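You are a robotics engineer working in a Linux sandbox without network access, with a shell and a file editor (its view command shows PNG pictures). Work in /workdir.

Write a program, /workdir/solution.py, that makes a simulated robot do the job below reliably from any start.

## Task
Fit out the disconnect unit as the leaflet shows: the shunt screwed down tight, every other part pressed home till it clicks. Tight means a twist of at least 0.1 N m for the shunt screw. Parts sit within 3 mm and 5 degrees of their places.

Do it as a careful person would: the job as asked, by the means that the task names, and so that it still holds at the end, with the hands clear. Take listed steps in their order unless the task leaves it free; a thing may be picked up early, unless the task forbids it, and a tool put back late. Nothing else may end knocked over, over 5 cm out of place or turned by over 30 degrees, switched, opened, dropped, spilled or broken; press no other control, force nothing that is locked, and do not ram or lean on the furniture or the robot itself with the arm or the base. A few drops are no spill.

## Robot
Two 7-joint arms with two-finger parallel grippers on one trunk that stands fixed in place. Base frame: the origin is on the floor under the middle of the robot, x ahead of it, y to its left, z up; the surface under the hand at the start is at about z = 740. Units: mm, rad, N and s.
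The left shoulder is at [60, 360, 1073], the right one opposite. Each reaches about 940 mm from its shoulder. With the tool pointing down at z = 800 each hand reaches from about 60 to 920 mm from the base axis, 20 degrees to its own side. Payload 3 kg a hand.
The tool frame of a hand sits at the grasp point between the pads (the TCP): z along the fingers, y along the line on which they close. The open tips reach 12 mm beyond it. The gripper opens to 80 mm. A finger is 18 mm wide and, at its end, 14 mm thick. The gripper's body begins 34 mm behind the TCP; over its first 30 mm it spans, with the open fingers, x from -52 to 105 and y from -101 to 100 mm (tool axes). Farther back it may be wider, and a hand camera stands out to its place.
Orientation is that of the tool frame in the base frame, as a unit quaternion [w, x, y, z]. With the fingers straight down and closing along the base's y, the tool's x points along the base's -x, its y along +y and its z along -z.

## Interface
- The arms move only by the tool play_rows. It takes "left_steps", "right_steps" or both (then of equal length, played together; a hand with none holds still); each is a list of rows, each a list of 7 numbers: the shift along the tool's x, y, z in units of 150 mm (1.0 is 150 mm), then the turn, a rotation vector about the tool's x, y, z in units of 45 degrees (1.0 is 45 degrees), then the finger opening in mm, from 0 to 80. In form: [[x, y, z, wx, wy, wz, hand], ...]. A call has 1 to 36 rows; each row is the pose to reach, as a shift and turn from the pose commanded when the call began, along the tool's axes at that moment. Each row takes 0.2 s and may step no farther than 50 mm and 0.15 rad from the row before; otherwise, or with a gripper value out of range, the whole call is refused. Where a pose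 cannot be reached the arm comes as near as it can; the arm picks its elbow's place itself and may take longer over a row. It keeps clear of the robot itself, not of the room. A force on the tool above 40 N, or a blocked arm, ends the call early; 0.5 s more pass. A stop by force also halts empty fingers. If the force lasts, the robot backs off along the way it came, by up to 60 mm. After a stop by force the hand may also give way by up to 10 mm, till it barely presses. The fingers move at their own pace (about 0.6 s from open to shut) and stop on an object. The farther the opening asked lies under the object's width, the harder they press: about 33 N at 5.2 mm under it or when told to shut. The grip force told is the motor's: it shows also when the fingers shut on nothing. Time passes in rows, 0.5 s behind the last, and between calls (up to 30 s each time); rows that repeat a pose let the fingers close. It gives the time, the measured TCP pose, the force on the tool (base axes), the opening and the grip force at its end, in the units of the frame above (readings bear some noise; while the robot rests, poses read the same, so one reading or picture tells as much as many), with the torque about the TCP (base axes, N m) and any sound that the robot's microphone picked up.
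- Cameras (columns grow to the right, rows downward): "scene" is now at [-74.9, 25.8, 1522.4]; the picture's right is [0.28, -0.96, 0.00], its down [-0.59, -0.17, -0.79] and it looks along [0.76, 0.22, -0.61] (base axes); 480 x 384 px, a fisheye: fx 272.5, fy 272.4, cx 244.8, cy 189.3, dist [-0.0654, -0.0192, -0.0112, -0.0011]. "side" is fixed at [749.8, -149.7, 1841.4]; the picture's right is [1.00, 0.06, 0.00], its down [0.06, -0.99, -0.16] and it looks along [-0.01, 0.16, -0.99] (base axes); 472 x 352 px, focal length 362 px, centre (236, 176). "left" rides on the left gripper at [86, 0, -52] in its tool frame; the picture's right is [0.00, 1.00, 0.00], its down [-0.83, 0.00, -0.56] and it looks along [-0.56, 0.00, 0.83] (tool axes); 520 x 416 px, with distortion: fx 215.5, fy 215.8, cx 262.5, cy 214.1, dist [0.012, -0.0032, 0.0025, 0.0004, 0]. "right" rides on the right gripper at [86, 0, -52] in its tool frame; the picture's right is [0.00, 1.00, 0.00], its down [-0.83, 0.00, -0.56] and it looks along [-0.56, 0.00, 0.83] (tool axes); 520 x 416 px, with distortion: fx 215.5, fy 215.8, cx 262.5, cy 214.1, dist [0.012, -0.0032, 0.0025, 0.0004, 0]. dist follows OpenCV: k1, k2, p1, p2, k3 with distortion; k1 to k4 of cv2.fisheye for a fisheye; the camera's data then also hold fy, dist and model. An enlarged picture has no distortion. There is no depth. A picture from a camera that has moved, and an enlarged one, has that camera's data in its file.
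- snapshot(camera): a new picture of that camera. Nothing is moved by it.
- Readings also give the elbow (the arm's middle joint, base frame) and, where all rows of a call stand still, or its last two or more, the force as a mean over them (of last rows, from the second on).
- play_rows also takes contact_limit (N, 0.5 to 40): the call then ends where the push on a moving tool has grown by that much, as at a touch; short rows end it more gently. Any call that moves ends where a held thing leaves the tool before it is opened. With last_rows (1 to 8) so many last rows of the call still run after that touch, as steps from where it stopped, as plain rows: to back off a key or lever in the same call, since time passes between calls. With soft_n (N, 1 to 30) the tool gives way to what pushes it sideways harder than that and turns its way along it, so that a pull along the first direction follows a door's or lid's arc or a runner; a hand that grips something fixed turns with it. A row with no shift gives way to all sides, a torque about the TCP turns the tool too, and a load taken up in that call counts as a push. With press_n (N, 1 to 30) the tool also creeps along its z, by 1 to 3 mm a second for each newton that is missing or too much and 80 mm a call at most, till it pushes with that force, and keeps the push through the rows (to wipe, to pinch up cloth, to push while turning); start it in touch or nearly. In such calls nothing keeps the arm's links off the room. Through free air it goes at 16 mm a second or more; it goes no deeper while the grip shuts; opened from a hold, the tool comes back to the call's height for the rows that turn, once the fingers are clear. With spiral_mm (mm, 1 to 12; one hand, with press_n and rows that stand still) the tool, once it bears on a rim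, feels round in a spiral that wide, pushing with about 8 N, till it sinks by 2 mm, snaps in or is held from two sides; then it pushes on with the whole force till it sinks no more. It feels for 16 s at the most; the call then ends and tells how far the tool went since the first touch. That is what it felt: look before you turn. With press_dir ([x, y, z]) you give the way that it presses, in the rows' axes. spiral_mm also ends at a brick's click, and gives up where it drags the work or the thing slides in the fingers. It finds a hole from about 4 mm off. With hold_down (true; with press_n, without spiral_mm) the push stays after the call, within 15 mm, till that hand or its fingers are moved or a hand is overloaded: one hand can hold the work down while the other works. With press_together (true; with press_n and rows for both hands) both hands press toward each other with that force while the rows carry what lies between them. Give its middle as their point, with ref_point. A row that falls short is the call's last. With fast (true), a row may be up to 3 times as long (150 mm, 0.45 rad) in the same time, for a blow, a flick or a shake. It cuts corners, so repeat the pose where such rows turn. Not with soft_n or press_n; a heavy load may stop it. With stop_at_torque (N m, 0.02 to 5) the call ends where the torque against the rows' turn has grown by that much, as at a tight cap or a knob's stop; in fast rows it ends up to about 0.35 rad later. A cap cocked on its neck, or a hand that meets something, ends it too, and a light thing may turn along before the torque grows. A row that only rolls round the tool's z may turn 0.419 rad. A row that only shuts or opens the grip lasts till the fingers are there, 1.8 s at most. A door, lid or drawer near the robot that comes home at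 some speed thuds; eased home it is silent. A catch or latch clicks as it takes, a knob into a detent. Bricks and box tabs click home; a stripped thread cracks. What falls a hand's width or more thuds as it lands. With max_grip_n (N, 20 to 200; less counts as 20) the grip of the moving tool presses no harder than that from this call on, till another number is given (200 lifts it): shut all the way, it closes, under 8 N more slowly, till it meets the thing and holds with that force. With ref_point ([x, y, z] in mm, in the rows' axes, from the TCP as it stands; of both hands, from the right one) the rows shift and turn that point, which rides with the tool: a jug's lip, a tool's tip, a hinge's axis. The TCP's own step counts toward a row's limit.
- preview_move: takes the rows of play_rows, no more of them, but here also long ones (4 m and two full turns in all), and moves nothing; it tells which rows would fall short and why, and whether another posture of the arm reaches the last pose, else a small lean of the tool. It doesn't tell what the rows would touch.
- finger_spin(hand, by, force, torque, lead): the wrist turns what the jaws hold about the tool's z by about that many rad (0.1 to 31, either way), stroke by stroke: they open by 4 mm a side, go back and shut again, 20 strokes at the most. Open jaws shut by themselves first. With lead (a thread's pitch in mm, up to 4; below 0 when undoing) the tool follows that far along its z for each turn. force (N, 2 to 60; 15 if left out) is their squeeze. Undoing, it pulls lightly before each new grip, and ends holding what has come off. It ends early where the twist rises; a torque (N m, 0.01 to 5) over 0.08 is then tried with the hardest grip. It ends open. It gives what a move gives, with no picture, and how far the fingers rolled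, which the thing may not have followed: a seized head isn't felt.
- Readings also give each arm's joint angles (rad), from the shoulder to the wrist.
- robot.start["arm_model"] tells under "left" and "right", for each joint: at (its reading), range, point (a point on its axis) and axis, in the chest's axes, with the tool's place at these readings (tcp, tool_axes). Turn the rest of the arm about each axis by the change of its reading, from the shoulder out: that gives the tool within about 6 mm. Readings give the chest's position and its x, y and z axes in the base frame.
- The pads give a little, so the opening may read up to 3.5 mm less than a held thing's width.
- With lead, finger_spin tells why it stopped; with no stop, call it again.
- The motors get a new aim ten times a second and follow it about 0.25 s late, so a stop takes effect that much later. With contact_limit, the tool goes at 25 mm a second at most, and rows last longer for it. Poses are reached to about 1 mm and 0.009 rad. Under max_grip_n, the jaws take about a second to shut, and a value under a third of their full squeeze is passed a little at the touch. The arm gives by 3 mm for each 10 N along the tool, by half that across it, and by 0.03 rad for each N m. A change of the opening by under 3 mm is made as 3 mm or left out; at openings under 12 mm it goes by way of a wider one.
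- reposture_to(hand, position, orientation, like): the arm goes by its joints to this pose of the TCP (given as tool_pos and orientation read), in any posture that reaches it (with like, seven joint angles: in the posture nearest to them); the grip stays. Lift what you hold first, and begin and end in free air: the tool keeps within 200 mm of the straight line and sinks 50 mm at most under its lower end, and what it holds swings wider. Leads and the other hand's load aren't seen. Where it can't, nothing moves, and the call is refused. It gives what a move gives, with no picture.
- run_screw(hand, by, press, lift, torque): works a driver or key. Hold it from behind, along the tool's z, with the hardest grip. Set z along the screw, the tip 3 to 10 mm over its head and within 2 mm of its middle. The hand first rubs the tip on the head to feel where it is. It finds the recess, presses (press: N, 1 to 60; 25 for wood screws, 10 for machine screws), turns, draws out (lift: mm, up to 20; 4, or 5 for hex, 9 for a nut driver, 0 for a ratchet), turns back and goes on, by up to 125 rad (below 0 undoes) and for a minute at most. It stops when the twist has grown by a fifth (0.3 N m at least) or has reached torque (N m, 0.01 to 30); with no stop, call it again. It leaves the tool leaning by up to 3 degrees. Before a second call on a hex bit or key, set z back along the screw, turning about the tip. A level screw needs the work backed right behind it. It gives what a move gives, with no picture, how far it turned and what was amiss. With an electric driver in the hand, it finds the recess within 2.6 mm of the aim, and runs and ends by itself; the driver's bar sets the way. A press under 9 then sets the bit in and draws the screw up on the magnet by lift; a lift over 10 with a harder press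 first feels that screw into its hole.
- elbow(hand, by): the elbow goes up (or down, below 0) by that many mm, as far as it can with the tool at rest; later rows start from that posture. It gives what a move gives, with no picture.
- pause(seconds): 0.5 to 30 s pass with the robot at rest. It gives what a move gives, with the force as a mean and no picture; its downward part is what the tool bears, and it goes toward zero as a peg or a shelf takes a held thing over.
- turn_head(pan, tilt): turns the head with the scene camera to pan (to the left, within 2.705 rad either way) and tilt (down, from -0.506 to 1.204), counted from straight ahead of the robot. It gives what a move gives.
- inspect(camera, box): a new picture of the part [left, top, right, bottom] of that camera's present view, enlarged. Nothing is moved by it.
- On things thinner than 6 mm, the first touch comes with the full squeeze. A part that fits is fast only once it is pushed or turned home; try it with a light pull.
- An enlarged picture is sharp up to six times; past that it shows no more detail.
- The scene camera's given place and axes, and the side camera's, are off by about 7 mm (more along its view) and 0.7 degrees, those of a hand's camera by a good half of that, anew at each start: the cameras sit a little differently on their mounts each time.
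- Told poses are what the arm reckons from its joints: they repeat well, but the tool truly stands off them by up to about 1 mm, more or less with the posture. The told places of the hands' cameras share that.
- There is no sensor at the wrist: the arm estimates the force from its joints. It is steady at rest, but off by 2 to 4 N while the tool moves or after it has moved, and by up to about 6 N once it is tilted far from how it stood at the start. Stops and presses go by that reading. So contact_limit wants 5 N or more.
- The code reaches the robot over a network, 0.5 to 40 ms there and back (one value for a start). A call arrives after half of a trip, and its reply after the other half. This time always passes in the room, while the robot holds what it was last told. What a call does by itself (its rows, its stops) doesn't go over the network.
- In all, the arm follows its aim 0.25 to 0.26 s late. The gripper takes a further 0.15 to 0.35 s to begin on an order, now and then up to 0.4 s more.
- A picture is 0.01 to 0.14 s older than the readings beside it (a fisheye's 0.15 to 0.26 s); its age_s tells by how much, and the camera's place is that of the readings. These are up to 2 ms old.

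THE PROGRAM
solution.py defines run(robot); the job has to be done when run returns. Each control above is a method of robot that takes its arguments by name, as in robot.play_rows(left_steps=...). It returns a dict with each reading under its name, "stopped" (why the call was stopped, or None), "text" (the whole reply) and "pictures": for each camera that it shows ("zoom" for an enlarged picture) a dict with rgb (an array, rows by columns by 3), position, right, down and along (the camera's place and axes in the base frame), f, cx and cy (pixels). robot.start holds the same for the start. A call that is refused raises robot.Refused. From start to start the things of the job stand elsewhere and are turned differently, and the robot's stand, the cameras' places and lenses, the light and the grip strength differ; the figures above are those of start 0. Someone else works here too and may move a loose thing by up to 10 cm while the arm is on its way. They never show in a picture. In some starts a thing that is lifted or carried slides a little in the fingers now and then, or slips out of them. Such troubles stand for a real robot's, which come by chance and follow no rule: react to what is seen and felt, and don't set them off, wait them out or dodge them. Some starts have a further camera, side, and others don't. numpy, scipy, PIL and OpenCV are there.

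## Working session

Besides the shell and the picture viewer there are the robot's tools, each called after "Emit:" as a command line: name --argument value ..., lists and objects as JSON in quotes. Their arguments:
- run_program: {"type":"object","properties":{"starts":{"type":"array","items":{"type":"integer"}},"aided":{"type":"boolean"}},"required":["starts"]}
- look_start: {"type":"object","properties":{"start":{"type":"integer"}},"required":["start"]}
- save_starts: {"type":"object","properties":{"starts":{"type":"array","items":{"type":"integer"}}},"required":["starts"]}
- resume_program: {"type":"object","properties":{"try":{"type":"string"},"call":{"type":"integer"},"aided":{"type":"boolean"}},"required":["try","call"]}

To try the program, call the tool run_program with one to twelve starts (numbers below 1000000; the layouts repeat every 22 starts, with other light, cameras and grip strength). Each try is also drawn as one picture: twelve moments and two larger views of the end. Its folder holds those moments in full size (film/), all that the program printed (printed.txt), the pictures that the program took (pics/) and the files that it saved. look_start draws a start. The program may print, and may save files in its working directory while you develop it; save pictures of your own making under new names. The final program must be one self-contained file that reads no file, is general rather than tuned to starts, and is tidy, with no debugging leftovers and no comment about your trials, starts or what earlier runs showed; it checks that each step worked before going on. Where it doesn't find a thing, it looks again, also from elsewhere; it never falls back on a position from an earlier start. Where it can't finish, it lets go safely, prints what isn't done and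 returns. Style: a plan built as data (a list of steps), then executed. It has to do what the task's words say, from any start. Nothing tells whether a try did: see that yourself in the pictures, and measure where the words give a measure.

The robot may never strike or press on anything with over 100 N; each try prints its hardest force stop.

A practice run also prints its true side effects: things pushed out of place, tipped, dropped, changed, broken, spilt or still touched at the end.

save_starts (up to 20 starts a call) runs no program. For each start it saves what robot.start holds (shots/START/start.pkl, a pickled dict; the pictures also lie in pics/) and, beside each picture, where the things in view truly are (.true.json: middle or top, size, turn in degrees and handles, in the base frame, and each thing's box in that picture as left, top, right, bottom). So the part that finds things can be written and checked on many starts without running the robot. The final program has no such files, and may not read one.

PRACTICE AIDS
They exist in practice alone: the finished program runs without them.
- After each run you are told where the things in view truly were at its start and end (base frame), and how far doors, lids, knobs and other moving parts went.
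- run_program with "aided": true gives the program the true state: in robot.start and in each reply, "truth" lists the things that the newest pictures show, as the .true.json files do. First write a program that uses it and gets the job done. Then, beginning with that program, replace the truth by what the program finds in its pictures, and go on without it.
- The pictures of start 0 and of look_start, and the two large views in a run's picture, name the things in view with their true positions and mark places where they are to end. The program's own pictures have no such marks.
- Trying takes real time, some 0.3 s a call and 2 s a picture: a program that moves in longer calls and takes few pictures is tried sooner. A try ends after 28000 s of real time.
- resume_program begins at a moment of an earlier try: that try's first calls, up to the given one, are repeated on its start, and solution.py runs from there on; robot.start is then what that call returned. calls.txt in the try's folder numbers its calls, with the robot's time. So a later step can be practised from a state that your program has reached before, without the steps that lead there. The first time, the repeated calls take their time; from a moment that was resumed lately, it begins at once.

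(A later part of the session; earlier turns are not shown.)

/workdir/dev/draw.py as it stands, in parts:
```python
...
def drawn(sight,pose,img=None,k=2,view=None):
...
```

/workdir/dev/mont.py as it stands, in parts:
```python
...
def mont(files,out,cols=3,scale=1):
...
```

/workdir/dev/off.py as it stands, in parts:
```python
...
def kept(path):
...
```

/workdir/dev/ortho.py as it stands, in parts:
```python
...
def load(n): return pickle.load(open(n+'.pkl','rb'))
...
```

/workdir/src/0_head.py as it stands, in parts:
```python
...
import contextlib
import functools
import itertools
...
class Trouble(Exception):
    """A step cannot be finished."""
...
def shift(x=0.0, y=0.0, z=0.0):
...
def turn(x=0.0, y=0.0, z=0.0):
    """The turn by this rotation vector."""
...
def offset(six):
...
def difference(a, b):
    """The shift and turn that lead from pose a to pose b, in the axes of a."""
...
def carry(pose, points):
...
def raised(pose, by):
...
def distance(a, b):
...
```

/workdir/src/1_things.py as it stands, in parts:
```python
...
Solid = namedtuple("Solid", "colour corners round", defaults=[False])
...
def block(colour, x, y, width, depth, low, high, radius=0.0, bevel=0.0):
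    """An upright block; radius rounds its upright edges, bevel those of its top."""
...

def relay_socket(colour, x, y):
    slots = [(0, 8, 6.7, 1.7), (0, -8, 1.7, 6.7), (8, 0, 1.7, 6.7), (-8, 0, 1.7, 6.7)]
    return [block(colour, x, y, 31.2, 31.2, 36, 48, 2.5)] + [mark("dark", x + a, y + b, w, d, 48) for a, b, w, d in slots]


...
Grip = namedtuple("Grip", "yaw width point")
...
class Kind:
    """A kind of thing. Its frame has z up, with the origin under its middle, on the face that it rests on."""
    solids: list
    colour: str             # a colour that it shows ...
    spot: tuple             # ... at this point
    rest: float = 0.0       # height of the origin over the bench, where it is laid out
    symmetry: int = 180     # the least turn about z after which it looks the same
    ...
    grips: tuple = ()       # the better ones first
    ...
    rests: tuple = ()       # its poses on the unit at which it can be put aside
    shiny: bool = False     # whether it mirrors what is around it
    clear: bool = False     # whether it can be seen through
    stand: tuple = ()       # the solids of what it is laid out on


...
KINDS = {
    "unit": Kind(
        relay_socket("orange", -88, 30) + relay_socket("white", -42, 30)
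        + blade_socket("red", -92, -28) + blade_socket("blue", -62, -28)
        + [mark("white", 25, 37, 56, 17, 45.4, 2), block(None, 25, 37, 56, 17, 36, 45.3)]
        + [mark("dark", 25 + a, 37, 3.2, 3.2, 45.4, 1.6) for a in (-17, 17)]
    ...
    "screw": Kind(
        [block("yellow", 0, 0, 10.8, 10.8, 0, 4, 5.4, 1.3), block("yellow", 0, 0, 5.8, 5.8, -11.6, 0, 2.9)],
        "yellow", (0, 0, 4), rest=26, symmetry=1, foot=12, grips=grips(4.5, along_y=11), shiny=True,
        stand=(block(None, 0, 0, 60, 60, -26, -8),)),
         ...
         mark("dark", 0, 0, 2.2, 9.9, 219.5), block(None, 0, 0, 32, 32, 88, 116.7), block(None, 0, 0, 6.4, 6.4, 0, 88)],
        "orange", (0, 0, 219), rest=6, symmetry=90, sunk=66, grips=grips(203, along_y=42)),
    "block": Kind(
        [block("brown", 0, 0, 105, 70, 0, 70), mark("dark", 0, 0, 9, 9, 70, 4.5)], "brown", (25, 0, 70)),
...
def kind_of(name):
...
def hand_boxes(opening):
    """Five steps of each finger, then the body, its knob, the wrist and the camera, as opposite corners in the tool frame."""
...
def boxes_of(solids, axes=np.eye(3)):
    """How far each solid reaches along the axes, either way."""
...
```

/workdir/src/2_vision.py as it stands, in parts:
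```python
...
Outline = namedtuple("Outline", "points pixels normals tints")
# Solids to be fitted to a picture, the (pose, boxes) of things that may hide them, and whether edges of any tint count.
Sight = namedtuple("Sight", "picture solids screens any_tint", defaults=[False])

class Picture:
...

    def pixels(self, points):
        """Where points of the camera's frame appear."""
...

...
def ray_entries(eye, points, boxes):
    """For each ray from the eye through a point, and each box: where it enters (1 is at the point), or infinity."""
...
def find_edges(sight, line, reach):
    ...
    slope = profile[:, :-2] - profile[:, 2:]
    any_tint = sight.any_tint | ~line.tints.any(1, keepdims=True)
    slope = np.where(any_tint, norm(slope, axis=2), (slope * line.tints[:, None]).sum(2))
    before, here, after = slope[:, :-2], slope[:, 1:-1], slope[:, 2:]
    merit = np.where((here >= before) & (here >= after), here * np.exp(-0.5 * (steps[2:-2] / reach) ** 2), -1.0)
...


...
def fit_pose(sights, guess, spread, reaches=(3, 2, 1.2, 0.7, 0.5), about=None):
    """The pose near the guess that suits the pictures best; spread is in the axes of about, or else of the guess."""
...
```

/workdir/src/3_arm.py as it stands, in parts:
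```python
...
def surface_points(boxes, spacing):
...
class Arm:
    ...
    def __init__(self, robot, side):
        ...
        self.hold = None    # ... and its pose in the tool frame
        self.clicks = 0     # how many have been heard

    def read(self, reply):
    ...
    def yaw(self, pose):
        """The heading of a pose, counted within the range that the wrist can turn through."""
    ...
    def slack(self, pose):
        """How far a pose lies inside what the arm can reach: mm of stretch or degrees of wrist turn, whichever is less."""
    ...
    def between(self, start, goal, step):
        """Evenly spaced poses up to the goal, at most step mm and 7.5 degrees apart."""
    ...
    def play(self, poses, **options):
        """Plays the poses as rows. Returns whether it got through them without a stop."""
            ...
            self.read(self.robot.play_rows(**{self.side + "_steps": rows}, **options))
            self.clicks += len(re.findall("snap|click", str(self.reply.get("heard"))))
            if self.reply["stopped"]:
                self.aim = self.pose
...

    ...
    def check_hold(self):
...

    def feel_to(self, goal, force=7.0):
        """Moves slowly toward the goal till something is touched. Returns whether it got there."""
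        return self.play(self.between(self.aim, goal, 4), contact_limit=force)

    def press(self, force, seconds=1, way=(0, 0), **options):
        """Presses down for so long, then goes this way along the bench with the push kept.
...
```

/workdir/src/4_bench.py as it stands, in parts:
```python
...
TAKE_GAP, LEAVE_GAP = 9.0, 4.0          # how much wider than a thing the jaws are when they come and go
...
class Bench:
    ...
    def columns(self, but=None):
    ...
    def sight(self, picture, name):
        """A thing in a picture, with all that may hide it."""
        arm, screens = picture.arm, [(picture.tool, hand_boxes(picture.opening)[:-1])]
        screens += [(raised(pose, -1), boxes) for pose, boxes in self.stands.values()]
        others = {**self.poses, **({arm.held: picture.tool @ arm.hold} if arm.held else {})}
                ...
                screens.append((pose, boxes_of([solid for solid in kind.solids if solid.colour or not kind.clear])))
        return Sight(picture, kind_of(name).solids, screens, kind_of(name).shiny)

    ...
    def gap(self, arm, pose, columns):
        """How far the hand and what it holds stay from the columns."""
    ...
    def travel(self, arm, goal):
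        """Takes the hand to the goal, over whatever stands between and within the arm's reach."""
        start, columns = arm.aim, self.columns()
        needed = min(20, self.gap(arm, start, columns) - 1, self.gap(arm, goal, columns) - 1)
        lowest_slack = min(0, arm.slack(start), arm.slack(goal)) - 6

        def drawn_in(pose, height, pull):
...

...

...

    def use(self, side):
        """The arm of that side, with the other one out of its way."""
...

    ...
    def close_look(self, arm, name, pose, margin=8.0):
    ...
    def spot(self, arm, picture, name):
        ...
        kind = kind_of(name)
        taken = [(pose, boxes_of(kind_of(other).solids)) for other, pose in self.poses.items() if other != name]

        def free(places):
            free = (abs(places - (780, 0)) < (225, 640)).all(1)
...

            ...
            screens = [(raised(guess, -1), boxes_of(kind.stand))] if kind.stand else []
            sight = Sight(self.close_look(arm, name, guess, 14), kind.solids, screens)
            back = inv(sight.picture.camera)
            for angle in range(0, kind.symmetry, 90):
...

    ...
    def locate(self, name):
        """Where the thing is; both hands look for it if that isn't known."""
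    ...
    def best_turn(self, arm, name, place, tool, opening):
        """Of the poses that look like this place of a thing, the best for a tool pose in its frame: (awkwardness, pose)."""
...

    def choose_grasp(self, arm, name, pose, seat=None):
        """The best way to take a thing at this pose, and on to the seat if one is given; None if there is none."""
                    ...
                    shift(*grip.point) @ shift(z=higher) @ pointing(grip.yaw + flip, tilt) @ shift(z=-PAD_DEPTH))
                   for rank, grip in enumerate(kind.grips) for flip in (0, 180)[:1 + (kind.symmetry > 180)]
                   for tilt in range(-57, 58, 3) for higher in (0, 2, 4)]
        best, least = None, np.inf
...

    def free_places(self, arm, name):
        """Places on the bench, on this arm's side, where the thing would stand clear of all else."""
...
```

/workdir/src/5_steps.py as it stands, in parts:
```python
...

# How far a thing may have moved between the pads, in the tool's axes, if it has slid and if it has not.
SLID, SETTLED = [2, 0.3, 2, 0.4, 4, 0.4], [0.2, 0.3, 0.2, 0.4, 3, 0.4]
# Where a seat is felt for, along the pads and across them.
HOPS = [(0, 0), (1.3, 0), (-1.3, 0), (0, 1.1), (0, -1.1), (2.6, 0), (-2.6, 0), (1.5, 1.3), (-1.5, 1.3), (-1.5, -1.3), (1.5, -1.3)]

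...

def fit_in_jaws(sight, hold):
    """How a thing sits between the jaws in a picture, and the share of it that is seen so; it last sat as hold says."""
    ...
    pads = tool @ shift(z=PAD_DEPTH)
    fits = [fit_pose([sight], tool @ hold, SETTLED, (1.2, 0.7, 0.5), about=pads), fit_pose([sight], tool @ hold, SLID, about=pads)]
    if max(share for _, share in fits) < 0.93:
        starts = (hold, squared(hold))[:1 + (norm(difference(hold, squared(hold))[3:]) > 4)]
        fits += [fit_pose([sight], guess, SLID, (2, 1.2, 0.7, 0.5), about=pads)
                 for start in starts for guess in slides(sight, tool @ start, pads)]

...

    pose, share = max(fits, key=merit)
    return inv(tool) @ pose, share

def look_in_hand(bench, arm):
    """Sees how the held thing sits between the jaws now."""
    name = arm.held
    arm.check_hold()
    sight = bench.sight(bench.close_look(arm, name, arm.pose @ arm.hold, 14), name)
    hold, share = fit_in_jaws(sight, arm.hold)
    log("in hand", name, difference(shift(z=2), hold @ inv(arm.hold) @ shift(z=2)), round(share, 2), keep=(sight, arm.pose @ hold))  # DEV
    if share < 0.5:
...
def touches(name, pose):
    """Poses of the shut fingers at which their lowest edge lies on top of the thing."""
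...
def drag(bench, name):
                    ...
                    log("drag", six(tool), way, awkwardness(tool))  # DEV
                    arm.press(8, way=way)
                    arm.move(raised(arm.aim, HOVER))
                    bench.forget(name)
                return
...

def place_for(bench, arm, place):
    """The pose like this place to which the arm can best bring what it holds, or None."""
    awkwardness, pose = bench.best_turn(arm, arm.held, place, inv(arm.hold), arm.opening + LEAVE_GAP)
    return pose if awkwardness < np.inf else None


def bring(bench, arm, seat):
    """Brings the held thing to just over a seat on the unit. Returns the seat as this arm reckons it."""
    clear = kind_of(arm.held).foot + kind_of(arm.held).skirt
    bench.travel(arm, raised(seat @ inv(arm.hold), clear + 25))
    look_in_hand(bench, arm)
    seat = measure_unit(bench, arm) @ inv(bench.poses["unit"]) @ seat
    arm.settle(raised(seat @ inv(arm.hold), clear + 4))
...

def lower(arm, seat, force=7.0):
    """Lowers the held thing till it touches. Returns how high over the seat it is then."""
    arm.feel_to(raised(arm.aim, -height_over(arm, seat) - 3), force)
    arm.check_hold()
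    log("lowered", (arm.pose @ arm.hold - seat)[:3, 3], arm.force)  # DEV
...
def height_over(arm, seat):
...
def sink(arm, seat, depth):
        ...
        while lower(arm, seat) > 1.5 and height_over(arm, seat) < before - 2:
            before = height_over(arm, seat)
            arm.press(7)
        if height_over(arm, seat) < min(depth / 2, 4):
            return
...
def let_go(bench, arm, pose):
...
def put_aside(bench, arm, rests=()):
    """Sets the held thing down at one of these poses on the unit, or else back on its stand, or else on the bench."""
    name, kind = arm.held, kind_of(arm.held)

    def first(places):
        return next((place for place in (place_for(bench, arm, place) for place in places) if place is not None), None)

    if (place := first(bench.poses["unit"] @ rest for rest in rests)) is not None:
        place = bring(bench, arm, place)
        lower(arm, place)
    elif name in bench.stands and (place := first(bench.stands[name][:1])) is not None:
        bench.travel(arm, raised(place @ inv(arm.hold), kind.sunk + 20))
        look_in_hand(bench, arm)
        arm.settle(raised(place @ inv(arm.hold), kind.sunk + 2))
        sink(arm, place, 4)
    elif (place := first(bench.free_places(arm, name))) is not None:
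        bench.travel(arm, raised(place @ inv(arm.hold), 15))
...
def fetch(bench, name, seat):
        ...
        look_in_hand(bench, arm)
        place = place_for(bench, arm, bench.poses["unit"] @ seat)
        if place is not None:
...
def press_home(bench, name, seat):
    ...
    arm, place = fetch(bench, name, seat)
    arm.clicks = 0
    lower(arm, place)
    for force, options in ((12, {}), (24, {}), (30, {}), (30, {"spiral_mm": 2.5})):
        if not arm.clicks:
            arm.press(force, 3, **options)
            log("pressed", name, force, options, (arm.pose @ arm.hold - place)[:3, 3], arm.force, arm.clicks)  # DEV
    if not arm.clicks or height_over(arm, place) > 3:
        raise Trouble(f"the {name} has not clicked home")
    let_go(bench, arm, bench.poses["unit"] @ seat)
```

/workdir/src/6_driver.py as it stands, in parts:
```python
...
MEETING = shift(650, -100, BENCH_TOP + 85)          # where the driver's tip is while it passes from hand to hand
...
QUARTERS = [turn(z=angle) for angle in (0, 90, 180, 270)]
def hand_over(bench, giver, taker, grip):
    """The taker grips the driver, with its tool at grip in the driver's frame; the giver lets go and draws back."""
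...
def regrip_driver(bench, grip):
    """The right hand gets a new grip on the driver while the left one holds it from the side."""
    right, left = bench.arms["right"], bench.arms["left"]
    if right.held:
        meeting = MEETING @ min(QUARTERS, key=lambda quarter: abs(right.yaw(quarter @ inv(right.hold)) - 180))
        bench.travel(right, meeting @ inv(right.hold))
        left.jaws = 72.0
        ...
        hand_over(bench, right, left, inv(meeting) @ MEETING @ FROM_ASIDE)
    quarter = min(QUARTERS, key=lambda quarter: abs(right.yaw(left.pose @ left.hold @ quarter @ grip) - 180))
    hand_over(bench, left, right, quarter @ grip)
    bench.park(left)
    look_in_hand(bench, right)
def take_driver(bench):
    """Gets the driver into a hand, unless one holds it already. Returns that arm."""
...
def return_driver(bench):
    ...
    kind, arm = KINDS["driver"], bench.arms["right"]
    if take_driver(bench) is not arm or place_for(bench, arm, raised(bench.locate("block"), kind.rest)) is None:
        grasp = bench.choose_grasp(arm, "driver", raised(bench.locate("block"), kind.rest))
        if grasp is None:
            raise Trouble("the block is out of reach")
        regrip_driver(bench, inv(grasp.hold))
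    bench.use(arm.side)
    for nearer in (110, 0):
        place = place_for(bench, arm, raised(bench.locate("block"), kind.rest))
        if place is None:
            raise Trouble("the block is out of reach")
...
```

```bash
cd /workdir && cat > dev/ed.py <<'EOF'
def sub(f,a,b,n=1):
    s=open('/workdir/src/'+f).read(); assert s.count(a)>=1,(f,a); open('/workdir/src/'+f,'w').write(s.replace(a,b) if n==0 else s.replace(a,b,n))
EOF
cd dev && python3 - <<'EOF'
from ed import sub
sub('1_things.py','''def relay_socket(''','''def lathed(colour, *profile):
    """An upright round solid, from pairs of height and diameter."""
    return Solid(colour, np.vstack([block(colour, 0, 0, width, width, z, z, width / 2).corners for z, width in profile]))


def relay_socket(''')
sub('1_things.py','''[block("yellow", 0, 0, 10.8, 10.8, 0, 4, 5.4, 1.3), block("yellow", 0, 0, 5.8, 5.8, -11.6, 0, 2.9)],''',
 '''[lathed("yellow", (0, 10.7), (2.9, 10.7), (3.8, 9.6), (4.2, 7.4)), lathed("yellow", (0, 5.9), (-10.7, 5.9), (-12, 3.4))],''')
sub('1_things.py','grips=grips(4.5, along_y=11), shiny=True,','grips=grips(4.5, along_y=11), wobble=3, shiny=True,')
sub('1_things.py','''    shiny: bool = False     # whether it mirrors what is around it
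''','''    wobble: float = 0.4     # how far it may lean toward one pad
    shiny: bool = False     # whether only its hue tells it from what is around it
''')
sub('2_vision.py','''# Solids to be fitted to a picture, the (pose, boxes) of things that may hide them, and whether edges of any tint count.
Sight = namedtuple("Sight", "picture solids screens any_tint", defaults=[False])''','''# Solids to be fitted to a picture, and the (pose, boxes) of things that may hide them.
Sight = namedtuple("Sight", "picture solids screens")''')
sub('2_vision.py','''    any_tint = sight.any_tint | ~line.tints.any(1, keepdims=True)
    slope = np.where(any_tint, norm(slope, axis=2), (slope * line.tints[:, None]).sum(2))
''','''    slope = np.where(line.tints.any(1, keepdims=True), (slope * line.tints[:, None]).sum(2), norm(slope, axis=2))
''')
sub('2_vision.py','''    def pixels(self, points):''','''    def hues(self):
        """The same picture with light and shade evened out."""
        even = copy.copy(self)
        even.image = 150 * self.image / (self.image.max(2, keepdims=True) + 12)
        return even

    def pixels(self, points):''')
sub('0_head.py',"import functools","import copy\nimport functools")
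sub('4_bench.py','''        arm, screens = picture.arm, [(picture.tool, hand_boxes(picture.opening)[:-1])]
''','''        arm, shiny = picture.arm, kind_of(name).shiny
        screens = [(picture.tool, hand_boxes(picture.opening + 5 * shiny)[:-1])]
''')
sub('4_bench.py',"return Sight(picture, kind_of(name).solids, screens, kind_of(name).shiny)","return Sight(picture.hues() if shiny else picture, kind_of(name).solids, screens)")
sub('4_bench.py','''        taken = [(pose, boxes_of(kind_of(other).solids)) for other, pose in self.poses.items() if other != name]
''','''        taken = [(pose, boxes_of(kind_of(other).solids)) for other, pose in self.poses.items()
                 if {other, name} != {"driver", "block"}]
''')
sub('4_bench.py','''            sight = Sight(self.close_look(arm, name, guess, 14), kind.solids, screens)
''','''            sight = self.sight(self.close_look(arm, name, guess, 14), name)._replace(screens=screens)
''')
sub('4_bench.py','''    def use(self, side):''','''    def plain_view(self, arm):
        """The nearest pose, turned as now, at which the camera sees nothing but bench and trays behind the held thing."""
        things = [(pose, boxes_of(kind_of(name).solids)) for name, pose in self.poses.items()]
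        around = carry(arm.hold, surface_points([[[-8, -8, -15], [8, 8, 8]]], 8))
        for way in sorted(itertools.product(range(-160, 41, 40), range(-80, 81, 40), range(0, 121, 30)), key=norm):
            tool = shift(*way) @ arm.aim
            behind = any(np.isfinite(ray_entries((inv(pose) @ tool @ arm.mount)[:3, 3], carry(inv(pose) @ tool, around), boxes)).any()
                         for pose, boxes in things)
            if not behind and (not any(way) or arm.slack(tool) > 0 and self.gap(arm, tool, self.columns()) > 15):
                return tool
        return arm.aim

    def use(self, side):''')
sub('4_bench.py','''        start, columns = arm.aim, self.columns()
''','''        start, columns = arm.aim, self.columns()
        if np.allclose(start, goal) and abs(arm.jaws - arm.opening) < 12:
            return
''')
# in-hand
sub('5_steps.py','''# How far a thing may have moved between the pads, in the tool's axes, if it has slid and if it has not.
SLID, SETTLED = [2, 0.3, 2, 0.4, 4, 0.4], [0.2, 0.3, 0.2, 0.4, 3, 0.4]
''','')
sub('5_steps.py','''def fit_in_jaws(sight, hold):''','''def fit_in_jaws(sight, hold, wobble):''')
sub('5_steps.py','''    fits = [fit_pose([sight], tool @ hold, SETTLED, (1.2, 0.7, 0.5), about=pads), fit_pose([sight], tool @ hold, SLID, about=pads)]
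''','''    settled, slid = ([slip, 0.5, slip, wobble, 4, 0.4] for slip in (0.3, 2))
    fits = [fit_pose([sight], tool @ hold, settled, (1.2, 0.7, 0.5), about=pads), fit_pose([sight], tool @ hold, slid, about=pads)]
''')
sub('5_steps.py',"guess, SLID, (2,","guess, slid, (2,")
sub('5_steps.py','''    name = arm.held
    arm.check_hold()
    sight = bench.sight(bench.close_look(arm, name, arm.pose @ arm.hold, 14), name)
    hold, share = fit_in_jaws(sight, arm.hold)
''','''    name, kind = arm.held, kind_of(arm.held)
    if kind.shiny:
        bench.travel(arm, bench.plain_view(arm))
    arm.check_hold()
    sight = bench.sight(bench.close_look(arm, name, arm.pose @ arm.hold, 12), name)
    hold, share = fit_in_jaws(sight, arm.hold, kind.wobble)
''')
sub('5_steps.py','''    bench.travel(arm, raised(seat @ inv(arm.hold), clear + 25))
    look_in_hand(bench, arm)
    seat =''','''    hover_over(bench, arm, seat, clear + 25)
    seat =''')
sub('5_steps.py','''def bring(bench, arm, seat):''','''def hover_over(bench, arm, place, height):
    """Carries the held thing to this height over a place, and sees again how it sits between the jaws."""
    over = raised(place @ inv(arm.hold), height)
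    bench.travel(arm, over)
    look_in_hand(bench, arm)
    bench.travel(arm, over)


def bring(bench, arm, seat):''')
sub('5_steps.py','''        bench.travel(arm, raised(place @ inv(arm.hold), kind.sunk + 20))
        look_in_hand(bench, arm)
''','''        hover_over(bench, arm, place, kind.sunk + 20)
''')
sub('5_steps.py','''def lower(arm, seat, force=7.0):
    """Lowers the held thing till it touches. Returns how high over the seat it is then."""
    arm.feel_to(raised(arm.aim, -height_over(arm, seat) - 3), force)
''','''def lower(arm, seat):
    """Lowers the held thing till it touches. Returns how high over the seat it is then."""
    arm.feel_to(raised(arm.aim, -height_over(arm, seat) - 3), 6, 2.5)
''')
sub('3_arm.py','''    def feel_to(self, goal, force=7.0):
        """Moves slowly toward the goal till something is touched. Returns whether it got there."""
        return self.play(self.between(self.aim, goal, 4), contact_limit=force)
''','''    def feel_to(self, goal, force, step=4.0):
        """Moves slowly toward the goal till something is touched. Returns whether it got there."""
        return self.play(self.between(self.aim, goal, step), contact_limit=force)
''')
sub('5_steps.py','''            before = height_over(arm, seat)
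            arm.press(7)
''','''            before = height_over(arm, seat)
''')
sub('5_steps.py','''HOPS = [(0, 0), (1.3, 0), (-1.3, 0), (0, 1.1), (0, -1.1), (2.6, 0), (-2.6, 0), (1.5, 1.3), (-1.5, 1.3), (-1.5, -1.3), (1.5, -1.3)]''','''HOPS = [(0, 0), (1.3, 0), (-1.3, 0), (0, 1.1), (0, -1.1), (2.6, 0), (-2.6, 0)]''')
# press and ease
sub('3_arm.py','''        self.clicks = 0     # how many have been heard
''','''        self.clicked = False    # whether a click has been heard, and no pop since
''')
sub('3_arm.py','''            self.clicks += len(re.findall("snap|click", str(self.reply.get("heard"))))
''','''            for sound in re.findall("snap|click|pop", str(self.reply.get("heard"))):
                self.clicked = sound != "pop"
''')
sub('5_steps.py','''    arm.clicks = 0
    lower(arm, place)
''','''    arm.clicked, idle = False, arm.force[2]
    lower(arm, place)
''')
sub('5_steps.py',"if not arm.clicks:","if not arm.clicked:")
sub('5_steps.py',"arm.force, arm.clicks)","arm.force, arm.clicked)")
sub('5_steps.py','''    if not arm.clicks or height_over(arm, place) > 3:
        raise Trouble(f"the {name} has not clicked home")
    let_go(bench, arm, bench.poses["unit"] @ seat)
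''','''    arm.press(max(1.0, idle + 2), 2)
    if not arm.clicked or height_over(arm, place) > 3.5:
        raise Trouble(f"the {name} has not clicked home")
    let_go(bench, arm, bench.poses["unit"] @ seat)
    if not arm.clicked:
        raise Trouble(f"the {name} has popped out again")
''')
sub('5_steps.py','''                    arm.press(8, way=way)
''','''                    arm.press(8, way=way)
                    arm.press(2)
''')
# driver
sub('1_things.py','''symmetry=90, sunk=66, grips=grips(203, along_y=42)),''','''symmetry=90, sunk=66,
        grips=grips(203, along_y=42) + tuple(Grip(yaw, 54, (0, 0, 203)) for yaw in (14, -14, 28, -28))),''')
sub('4_bench.py',"for tilt in range(-57, 58, 3)","for tilt in range(-75, 76, 3)")
sub('6_driver.py','''    if right.held:
        meeting = MEETING @ min(QUARTERS, key=lambda quarter: abs(right.yaw(quarter @ inv(right.hold)) - 180))
''','''
    def handiest(pose, tool):
        """The quarter turn of the driver at which the right hand's fingers point ahead, or else its camera is ahead."""
        return max(QUARTERS, key=lambda quarter: (pose @ quarter @ tool)[0, [0, 2]] @ (1, 8))

    if right.held:
        meeting = MEETING @ handiest(MEETING, inv(right.hold))
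''')
sub('6_driver.py','''    quarter = min(QUARTERS, key=lambda quarter: abs(right.yaw(left.pose @ left.hold @ quarter @ grip) - 180))
    hand_over(bench, left, right, quarter @ grip)
''','''    hand_over(bench, left, right, handiest(left.pose @ left.hold, grip) @ grip)
''')
sub('6_driver.py','''    if take_driver(bench) is not arm or place_for(bench, arm, raised(bench.locate("block"), kind.rest)) is None:
        grasp = bench.choose_grasp(arm, "driver", raised(bench.locate("block"), kind.rest))
        if grasp is None:
            raise Trouble("the block is out of reach")
        regrip_driver(bench, inv(grasp.hold))
    bench.use(arm.side)
    for nearer in (110, 0):
        place = place_for(bench, arm, raised(bench.locate("block"), kind.rest))
''','''
    def homes():
        return [raised(bench.locate("block"), kind.rest) @ turn(z=angle) for angle in (0, 14, -14, 28, -28)]

    if take_driver(bench) is not arm or place_for(bench, arm, homes()[:1]) is None:
        grasps = (bench.choose_grasp(arm, "driver", home, grips=kind.grips[:1]) for home in homes())
        grasp = min(filter(None, grasps), key=lambda grasp: grasp.cost, default=None)
        if grasp is None:
            raise Trouble("the block is out of reach")
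        regrip_driver(bench, inv(grasp.hold))
    bench.use(arm.side)
    for nearer in (110, 0):
        place = place_for(bench, arm, homes())
''')
sub('4_bench.py','''    def choose_grasp(self, arm, name, pose, seat=None):''','''    def choose_grasp(self, arm, name, pose, seat=None, grips=None):''')
sub('4_bench.py','''enumerate(kind.grips) for flip''','''enumerate(grips or kind.grips) for flip''')
sub('5_steps.py','''def place_for(bench, arm, place):
    """The pose like this place to which the arm can best bring what it holds, or None."""
    awkwardness, pose = bench.best_turn(arm, arm.held, place, inv(arm.hold), arm.opening + LEAVE_GAP)
    return pose if awkwardness < np.inf else None
''','''def place_for(bench, arm, places):
    """The first of the places to which the arm can bring what it holds, turned as suits it best; None if there is none."""
    turned = (bench.best_turn(arm, arm.held, place, inv(arm.hold), arm.opening + LEAVE_GAP) for place in places)
    return next((pose for awkwardness, pose in turned if awkwardness < np.inf), None)
''')
sub('5_steps.py','''
    def first(places):
        return next((place for place in (place_for(bench, arm, place) for place in places) if place is not None), None)

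''','')
sub('5_steps.py',"first(bench.poses[\"unit\"] @ rest for rest in rests)","place_for(bench, arm, [bench.poses[\"unit\"] @ rest for rest in rests])")
sub('5_steps.py',"first(bench.stands[name][:1])","place_for(bench, arm, bench.stands[name][:1])")
sub('5_steps.py',"first(bench.free_places(arm, name))","place_for(bench, arm, bench.free_places(arm, name))")
sub('5_steps.py','place_for(bench, arm, bench.poses["unit"] @ seat)','place_for(bench, arm, [bench.poses["unit"] @ seat])')
EOF
cat > o27.py <<'EOF'
from off import *
data=pickle.load(open('screws.pkl','rb')); out=[];ims=[]
for n,h,second in data:
    if second: continue
    p,d=kept(n); scr=[(p.tool,hand_boxes(p.opening+5)[:-1])]; s=Sight(p.hues(),KINDS['screw'].solids,scr); pads=shift(z=2)
    for sl in ((0,0,0),(5,-1,0),(-4,2,15),(4,-2.5,0)):
        start=pads@shift(sl[0],0,sl[1])@turn(y=sl[2])@inv(pads)@h
        hold,sh=fit_in_jaws(s,start,3)
        tip=carry(hold,(0,0,-11))-carry(h,(0,0,-11)); out.append((sl[0]+sl[1],*tip,*difference(pads,hold@inv(h)@pads)[3:5],sh))
        if (abs(tip[0])>1.5 or sh<.8) and sh>.3: print(n,sl,np.array(out[-1][1:])); ims.append(drawn(s,p.tool@hold,k=1)[100:340,150:370])
out=np.array(out)
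for k in np.unique(out[:,0]): o=out[out[:,0]==k]; print(k,'median',np.median(o,0)[1:],'mad',1.48*np.median(abs(o-np.median(o,0)),0)[1:])
mont(ims[:21],'/workdir/view/a.png',7,1)
EOF
time python3 o27.py | tail -40
```

```text
025_start106/k015 (5, -1, 0) [ 3.56  0.88 -0.62  1.38  0.72  0.93]
025_start106/k015 (-4, 2, 15) [2.24 0.99 0.35 1.2  0.7  0.95]
025_start106/k015 (4, -2.5, 0) [ 3.39  0.9  -0.34  1.04  2.06  0.94]
025_start107/k008 (0, 0, 0) [-2.01  0.59  1.8  -1.29  0.67  0.89]
025_start107/k008 (5, -1, 0) [-2.01  0.59  1.8  -1.29  0.67  0.89]
025_start107/k008 (4, -2.5, 0) [-1.52  0.6   1.4  -1.04  0.28  0.84]
025_start107/k013 (-4, 2, 15) [-1.91  0.09  1.74 -0.08 11.32  0.95]
027_start110/k008 (-4, 2, 15) [-1.69  0.16  2.32 -0.48 12.53  0.88]
027_start111/k007 (0, 0, 0) [-0.5  -0.06  0.03  2.64 -0.56  0.71]
027_start111/k007 (5, -1, 0) [ 1.39 -0.01 -1.75  2.04 -1.61  0.66]
027_start111/k007 (-4, 2, 15) [-1.66 -0.07  1.    2.81 -0.79  0.74]
027_start111/k007 (4, -2.5, 0) [ 2.43  0.02 -2.73  1.77 -1.33  0.63]
027_start111/k011 (-4, 2, 15) [-1.98 -0.57  1.62  5.69  7.56  0.88]
027_start115/k006 (-4, 2, 15) [-2.4   0.23  2.05 -1.52 13.14  0.88]
027_start115/k010 (-4, 2, 15) [-1.8   0.19  1.29 -1.18  7.87  0.94]
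027_start116/k006 (5, -1, 0) [-1.98 -1.01  2.2  -0.04  1.55  0.82]
027_start116/k006 (-4, 2, 15) [-1.81 -1.02  2.27  0.23  3.67  0.82]
027_start116/k006 (4, -2.5, 0) [-1.59 -0.99  1.9  -0.22  1.13  0.83]
027_start116/k010 (-4, 2, 15) [-1.91 -0.69  1.42 -0.    4.6   0.9 ]
027_start119/k006 (-4, 2, 15) [-1.7  -0.29  0.99  1.51  7.78  0.93]
027_start119/k010 (-4, 2, 15) [-2.08 -0.2   1.59  0.82 11.07  0.96]
027_start120/k006 (-4, 2, 15) [-2.34 -0.03  2.03  0.94  7.87  0.88]
027_start121/k006 (-4, 2, 15) [-1.76 -0.1   1.46 -2.35  2.04  0.88]
027_start124/k006 (-4, 2, 15) [-1.89 -0.25  1.73  0.79  7.34  0.85]
027_start124/k010 (4, -2.5, 0) [ 2.88 -0.11 -2.75  2.81 -3.12  0.8 ]
027_start125/k006 (0, 0, 0) [ 0.97  0.36 -0.37 -3.52  5.83  0.76]
027_start125/k006 (5, -1, 0) [ 3.14  0.34 -2.29 -3.83 -1.97  0.79]
027_start125/k006 (-4, 2, 15) [-0.73  0.19  0.66 -3.43  4.39  0.71]
027_start125/k006 (4, -2.5, 0) [ 3.41  0.37 -2.5  -3.81 -2.27  0.77]
027_start125/k010 (0, 0, 0) [-0.87  1.16 -0.04 -2.83 -0.21  0.47]
027_start125/k010 (5, -1, 0) [ -1.08   0.3    4.06  -0.39 -15.1    0.54]
027_start125/k010 (-4, 2, 15) [-0.09 -0.12  1.22  0.41 13.09  0.3 ]
027_start125/k010 (4, -2.5, 0) [ 5.44  2.13 -2.88 -4.95  1.82  0.42]
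027_start130/k006 (-4, 2, 15) [-2.57 -0.3   1.9   2.68 -0.46  0.83]
027_start131/k006 (-4, 2, 15) [-3.35  0.03  2.88  1.07  5.02  0.92]
027_start131/k010 (-4, 2, 15) [ 0.45  0.53  0.44  0.72 13.44  0.79]
-2.0 median [-1.61  0.    1.33  0.27  8.05  0.88] mad [0.51 0.38 0.49 1.61 4.97 0.08]
0.0 median [-0.47  0.06  0.08 -0.16  0.28  0.89] mad [0.44 0.41 0.32 2.02 0.73 0.06]
1.5 median [-0.03  0.03 -0.27  0.01  0.27  0.87] mad [1.07 0.42 0.95 2.41 1.46 0.05]
4.0 median [-0.14  0.02 -0.01 -0.02  0.17  0.88] mad [0.97 0.41 0.69 2.3  0.83 0.06]
real	1m4.817s
user	1m3.546s
sys	0m1.353s
```

```bash
cd /workdir/dev && cat > o28.py <<'EOF'
from off import *
data=[e for e in pickle.load(open('screws.pkl','rb')) if not e[2]]; ims=[]; pads=shift(z=2)
pics=[(n,kept(n)[0].hues(),h) for n,h,_ in data]
for wide in (0,2,5):
  for sp,pi in ((2,4),(6,4),(6,15)):
    out=[]
    for n,p,h in pics:
        s=Sight(p,KINDS['screw'].solids,[(p.tool,hand_boxes(p.opening+wide)[:-1])])
        pose,sh=fit_pose([s],p.tool@shift(y=-h[1,3])@h,[sp,.6,sp,4,pi,.4],(1.5,1,.7,.5,.4,.3,.3),about=p.tool@pads); hold=inv(p.tool)@pose
        tip=carry(hold,(0,0,-11))-carry(h,(0,0,-11)); out.append((*tip,*difference(pads,hold@inv(h)@pads)[3:5],sh))
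        if wide==5 and pi==15 and n>'027': ims.append(drawn(s,pose,k=2)[200:660,380:660])
    o=np.array(out); print(wide,sp,pi,'median',np.median(o,0),'mad',1.48*np.median(abs(o-np.median(o,0)),0))
mont(ims[:12],'/workdir/view/a.png',6,.9)
EOF
python3 o28.py
```

```text
0 2 4 median [-0.13  0.05 -0.11  0.22 -0.03  0.98] mad [0.34 0.42 0.35 2.21 0.57 0.04]
0 6 4 median [-0.21  0.04 -0.1   0.23 -0.05  0.97] mad [0.65 0.4  0.54 2.21 0.49 0.04]
0 6 15 median [-0.19  0.09 -0.12 -0.09 -0.15  0.97] mad [0.63 0.37 0.46 2.21 1.08 0.05]
2 2 4 median [-0.3   0.05 -0.01  0.16 -0.06  0.86] mad [0.34 0.42 0.36 2.26 0.6  0.04]
2 6 4 median [-0.45  0.04  0.08  0.19 -0.04  0.86] mad [0.47 0.4  0.51 2.36 0.57 0.04]
2 6 15 median [-0.41  0.1   0.08 -0.07 -0.02  0.86] mad [0.56 0.37 0.47 2.23 1.04 0.05]
5 2 4 median [-0.3   0.05 -0.01  0.16 -0.06  0.85] mad [0.32 0.42 0.36 2.34 0.6  0.05]
5 6 4 median [-0.45  0.04  0.08  0.19 -0.01  0.85] mad [0.51 0.41 0.54 2.36 0.56 0.05]
5 6 15 median [-0.41  0.1   0.08 -0.07 -0.01  0.84] mad [0.54 0.38 0.46 2.26 1.06 0.05]
```

View /workdir/view/a.png

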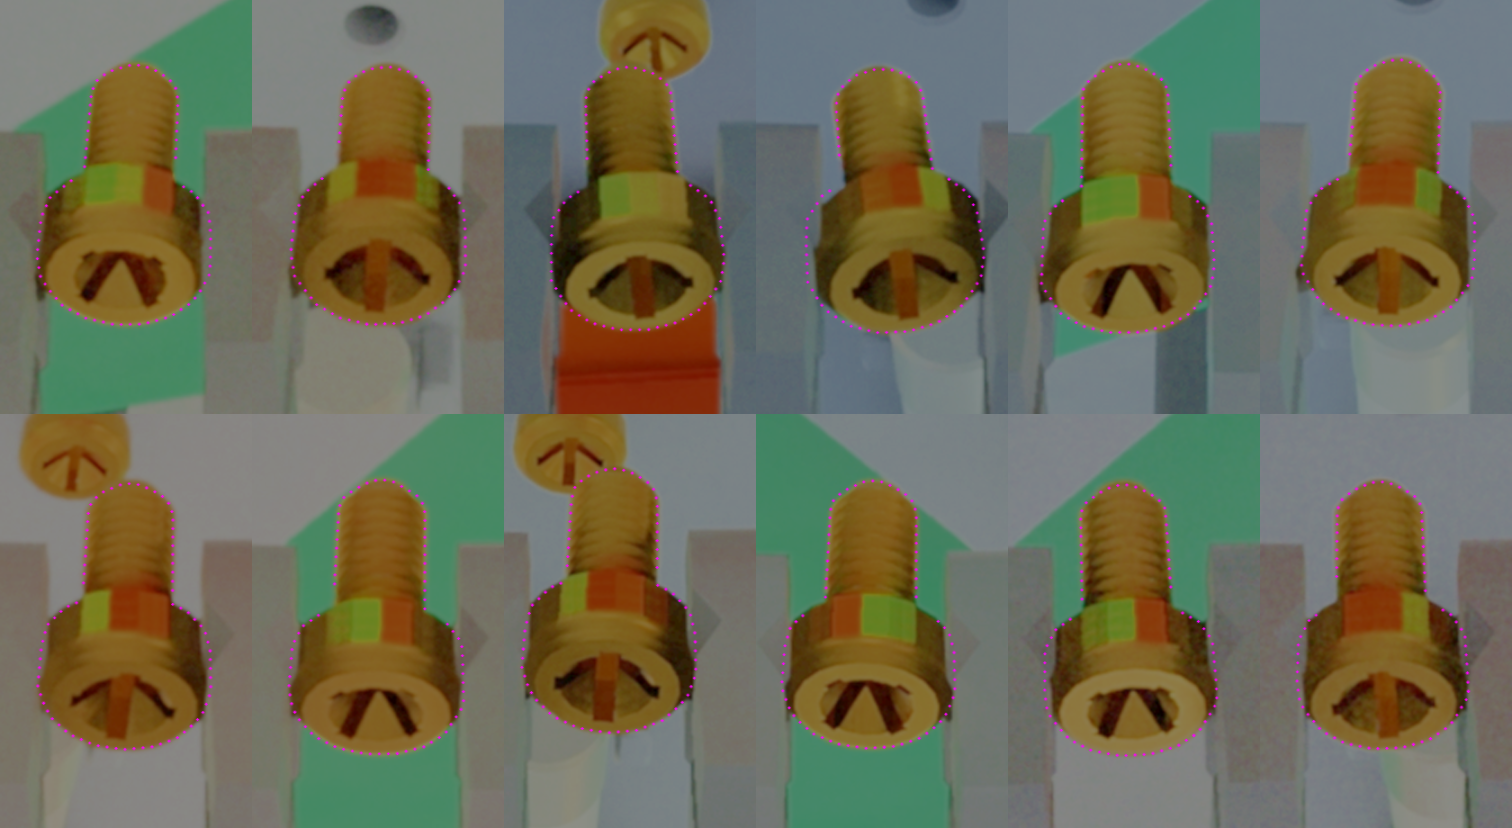

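```bash
cd /workdir/dev && python3 - <<'EOF'
from ed import sub
sub('4_bench.py','''        arm, shiny = picture.arm, kind_of(name).shiny
        screens = [(picture.tool, hand_boxes(picture.opening + 5 * shiny)[:-1])]
''','''        arm, screens = picture.arm, [(picture.tool, hand_boxes(picture.opening)[:-1])]
''')
sub('4_bench.py',"if shiny else picture","if kind_of(name).shiny else picture")
sub('5_steps.py','''    settled, slid = ([slip, 0.5, slip, wobble, 4, 0.4] for slip in (0.3, 2))
''','''    settled, slid, free = ([slip, 0.5, slip, wobble, pitch, 0.4] for slip, pitch in ((0.4, 3), (2, 4), (6, 15)))
''')
sub('5_steps.py','''    pose, share = max(fits, key=merit)
    return''','''    pose, share = best = max(fits, key=merit)
    finer = fit_pose([sight], pose, free, (1, 0.7, 0.5, 0.4, 0.3, 0.3), about=pads)
    if finer[1] > share - 0.02 and (best is not fits[0] or distance(finer[0], pose) > 1.6):
        pose, share = finer
    return''')
EOF
sed -i 's/p.opening+5/p.opening/' o27.py; time python3 o27.py | tail -24; cat > o29.py <<'EOF'
# all in-hand pictures of other things: refit from the previous hold
from off import *
import re
res={}
for r in sorted(glob.glob('/workdir/runs/027_*')):
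    for l in open(r+'/trace.txt'):
        m=re.match(r'in hand (.*?) \[(.*?)\] ([\d.]+) (k\d+)',l)
        if m and 'screw' not in m.group(1):
            v=np.array([float(x) for x in m.group(2).split()]); p,d=kept(r.split('/')[-1]+'/'+m.group(4)); k=kind_of(m.group(1))
            hold=inv(p.tool)@d['pose']; old=inv(shift(z=2)@offset(v)@shift(z=-2))@hold
            new,sh=fit_in_jaws(Sight(p,k.solids,d['screens']),old,k.wobble); dd=difference(hold,new); res.setdefault(m.group(1),[]).append(abs(dd))
            if norm(dd[:3])>1.2: print(r[-3:],m.group(1),m.group(4),v[[0,2,4]],m.group(3),'->',difference(shift(z=2),new@inv(old)@shift(z=2))[[0,2,4]],round(sh,2))
for n,v in res.items(): print(n,np.percentile(v,90,axis=0))
EOF
python3 o29.py
```

```text
027_start111/k007 (0, 0, 0) [-0.66 -0.08  0.07  3.08 -1.3   0.63]
027_start111/k007 (5, -1, 0) [ 0.13 -0.06 -0.64  3.01 -1.5   0.64]
027_start111/k007 (-4, 2, 15) [ 0.41  0.04  1.42  0.3  14.65  0.47]
027_start111/k007 (4, -2.5, 0) [ 3.13  0.03 -3.38  2.47 -2.22  0.66]
027_start116/k006 (-4, 2, 15) [-0.19 -1.08  1.67  1.85 13.25  0.73]
027_start124/k010 (5, -1, 0) [ 1.52 -0.25 -1.74  4.26 -2.61  0.95]
027_start124/k010 (4, -2.5, 0) [ 2.99 -0.11 -2.81  2.55 -2.57  0.92]
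027_start125/k006 (0, 0, 0) [ 2.12  0.46 -1.67 -5.98 -0.41  0.93]
027_start125/k006 (5, -1, 0) [ 3.98  0.47 -2.96 -4.39 -3.16  0.93]
027_start125/k006 (-4, 2, 15) [ 2.59  0.53 -1.91 -6.23  0.41  0.94]
027_start125/k006 (4, -2.5, 0) [ 3.9   0.48 -2.92 -4.56 -3.2   0.93]
027_start125/k010 (0, 0, 0) [-0.67  0.62 -0.27 -1.33 -1.59  0.35]
027_start125/k010 (5, -1, 0) [10.14  1.94 -6.79 -2.47  5.74  0.5 ]
027_start125/k010 (-4, 2, 15) [ 9.89  1.97 -6.51 -8.46  7.52  0.49]
027_start125/k010 (4, -2.5, 0) [10.29  1.92 -6.85 -6.82  5.13  0.5 ]
027_start130/k010 (5, -1, 0) [ 2.   -0.65 -1.97  3.77 -1.26  0.96]
027_start130/k010 (4, -2.5, 0) [ 1.93 -0.65 -1.91  3.87 -1.25  0.96]
027_start131/k010 (0, 0, 0) [ 1.76  0.24 -0.96  2.57  1.23  0.97]
027_start131/k010 (5, -1, 0) [ 1.82  0.23 -1.    2.6   1.23  0.97]
027_start131/k010 (4, -2.5, 0) [ 1.78  0.24 -0.97  2.58  1.22  0.97]
-2.0 median [-0.53  0.05  0.4   0.18  1.05  0.94] mad [0.58 0.43 0.62 1.75 1.94 0.09]
0.0 median [-0.12  0.06 -0.1   0.17 -0.27  0.99] mad [0.31 0.42 0.24 1.69 0.62 0.01]
1.5 median [ 0.36  0.05 -0.51  0.2  -0.32  0.97] mad [1.32 0.4  0.77 1.92 1.41 0.05]
4.0 median [ 0.27  0.04 -0.45  0.02 -0.31  0.98] mad [1.03 0.44 0.65 2.15 1.33 0.03]
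119 driver k017 [-0.07  0.14  0.57] 0.94 -> [-0.31  0.39  0.02] 0.95
120 driver k028 [ 0.03 -0.19 -0.67] 1.0 -> [ 0.08 -0.45 -0.19] 0.99
120 driver k033 [-0.16 -0.14 -1.17] 0.96 -> [-0.25 -0.06 -0.76] 0.95
120 cover k061 [-6.27  1.49 -0.54] 0.82 -> [-0.02 -0.1  -0.49] 0.74
125 driver k047 [-0.12  1.61  6.06] 0.4 -> [-1.3   1.96  6.96] 0.4
125 driver k048 [-0.07  1.61  6.01] 0.4 -> [-1.16  1.94  6.83] 0.41
shunt [0.04 0.1  0.12 0.52 0.04 0.04]
driver [0.37 0.25 0.14 0.1  0.13 0.05]
resistor [0.53 0.09 0.39 0.03 0.39 0.12]
cartridge fuse [0.17 0.03 0.12 0.03 0.11 0.03]
white relay [0.09 0.24 0.35 2.36 0.21 0.14]
orange relay [0.05 0.18 0.14 0.34 0.04 0.05]
blue fuse [0.05 0.17 0.11 0.46 0.07 0.07]
red fuse [0.03 0.18 0.09 0.22 0.04 0.12]
cover [0.49 0.36 0.34 0.17 0.3  0.08]
service plug [0.04 0.26 0.25 0.48 0.07 0.05]
real	0m37.907s
user	0m37.344s
sys	0m0.740s
```

```bash
cd /workdir/dev && grep -A1 "in hand cover" ../runs/027_start120/trace.txt | grep "in hand"; grep -h "in hand white" ../runs/027*/trace.txt | sed -E 's/ +/ /g' | cut -c20-; python3 mont.py ../view/a.png 3 0.6 ../runs/027_start120/k06{1,2}.jpg ../runs/027_start131/k011.jpg
```

```text
in hand cover [-0.04 -0.23 -0.11  0.29  0.62 -0.15] 0.76 k060
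in hand cover [-6.27 -0.12  1.49 -0.25 -0.54 -0.1 ] 0.82 k061
 [-0.23 -0.63 0.08 0.18 0.27 -0.23] 0.77 k052
 [ 0.08 -0.06 -0.02 0.04 -0.26 -0.11] 0.8 k053
 [-0.08 0.45 0.04 -0.1 0.47 0.09] 0.83 k049
 [ 0.12 0.05 0.05 -0.1 -1.09 0.04] 0.86 k050
 [ 0.94 0.29 -0.28 -0. -0.48 0.06] 0.9 k045
 [ 0.05 0.01 0.01 0.1 0.35 -0.06] 0.91 k046
 [ 0.05 -0.1 -0.21 -0.02 -0.01 -0.02] 0.92 k043
 [ 1.18 -0.03 -1.84 0.02 -4.91 -0.02] 0.85 k044
 [ 0.52 1.43 -0.34 -0.05 -1.27 0.34] 0.86 k044
 [-0. 0.09 -0.01 -0.05 -0.18 -0.04] 0.81 k045
 [ 0.06 -0.01 -0. 0.28 -0.18 -0.34] 0.84 k044
 [ 0.03 0.02 -0.1 0.02 1.14 -0.06] 0.91 k045
 [ 0.07 0.43 -0.16 -0.05 0.17 0.07] 0.75 k044
 [ 0.11 0.06 -0.05 0. -0.25 0.02] 0.81 k045
 [-0.03 -0.06 0.12 -0.03 0.03 0.02] 0.81 k039
 [-0.21 -0.03 0.04 -0.01 0.71 0.01] 0.82 k040
```

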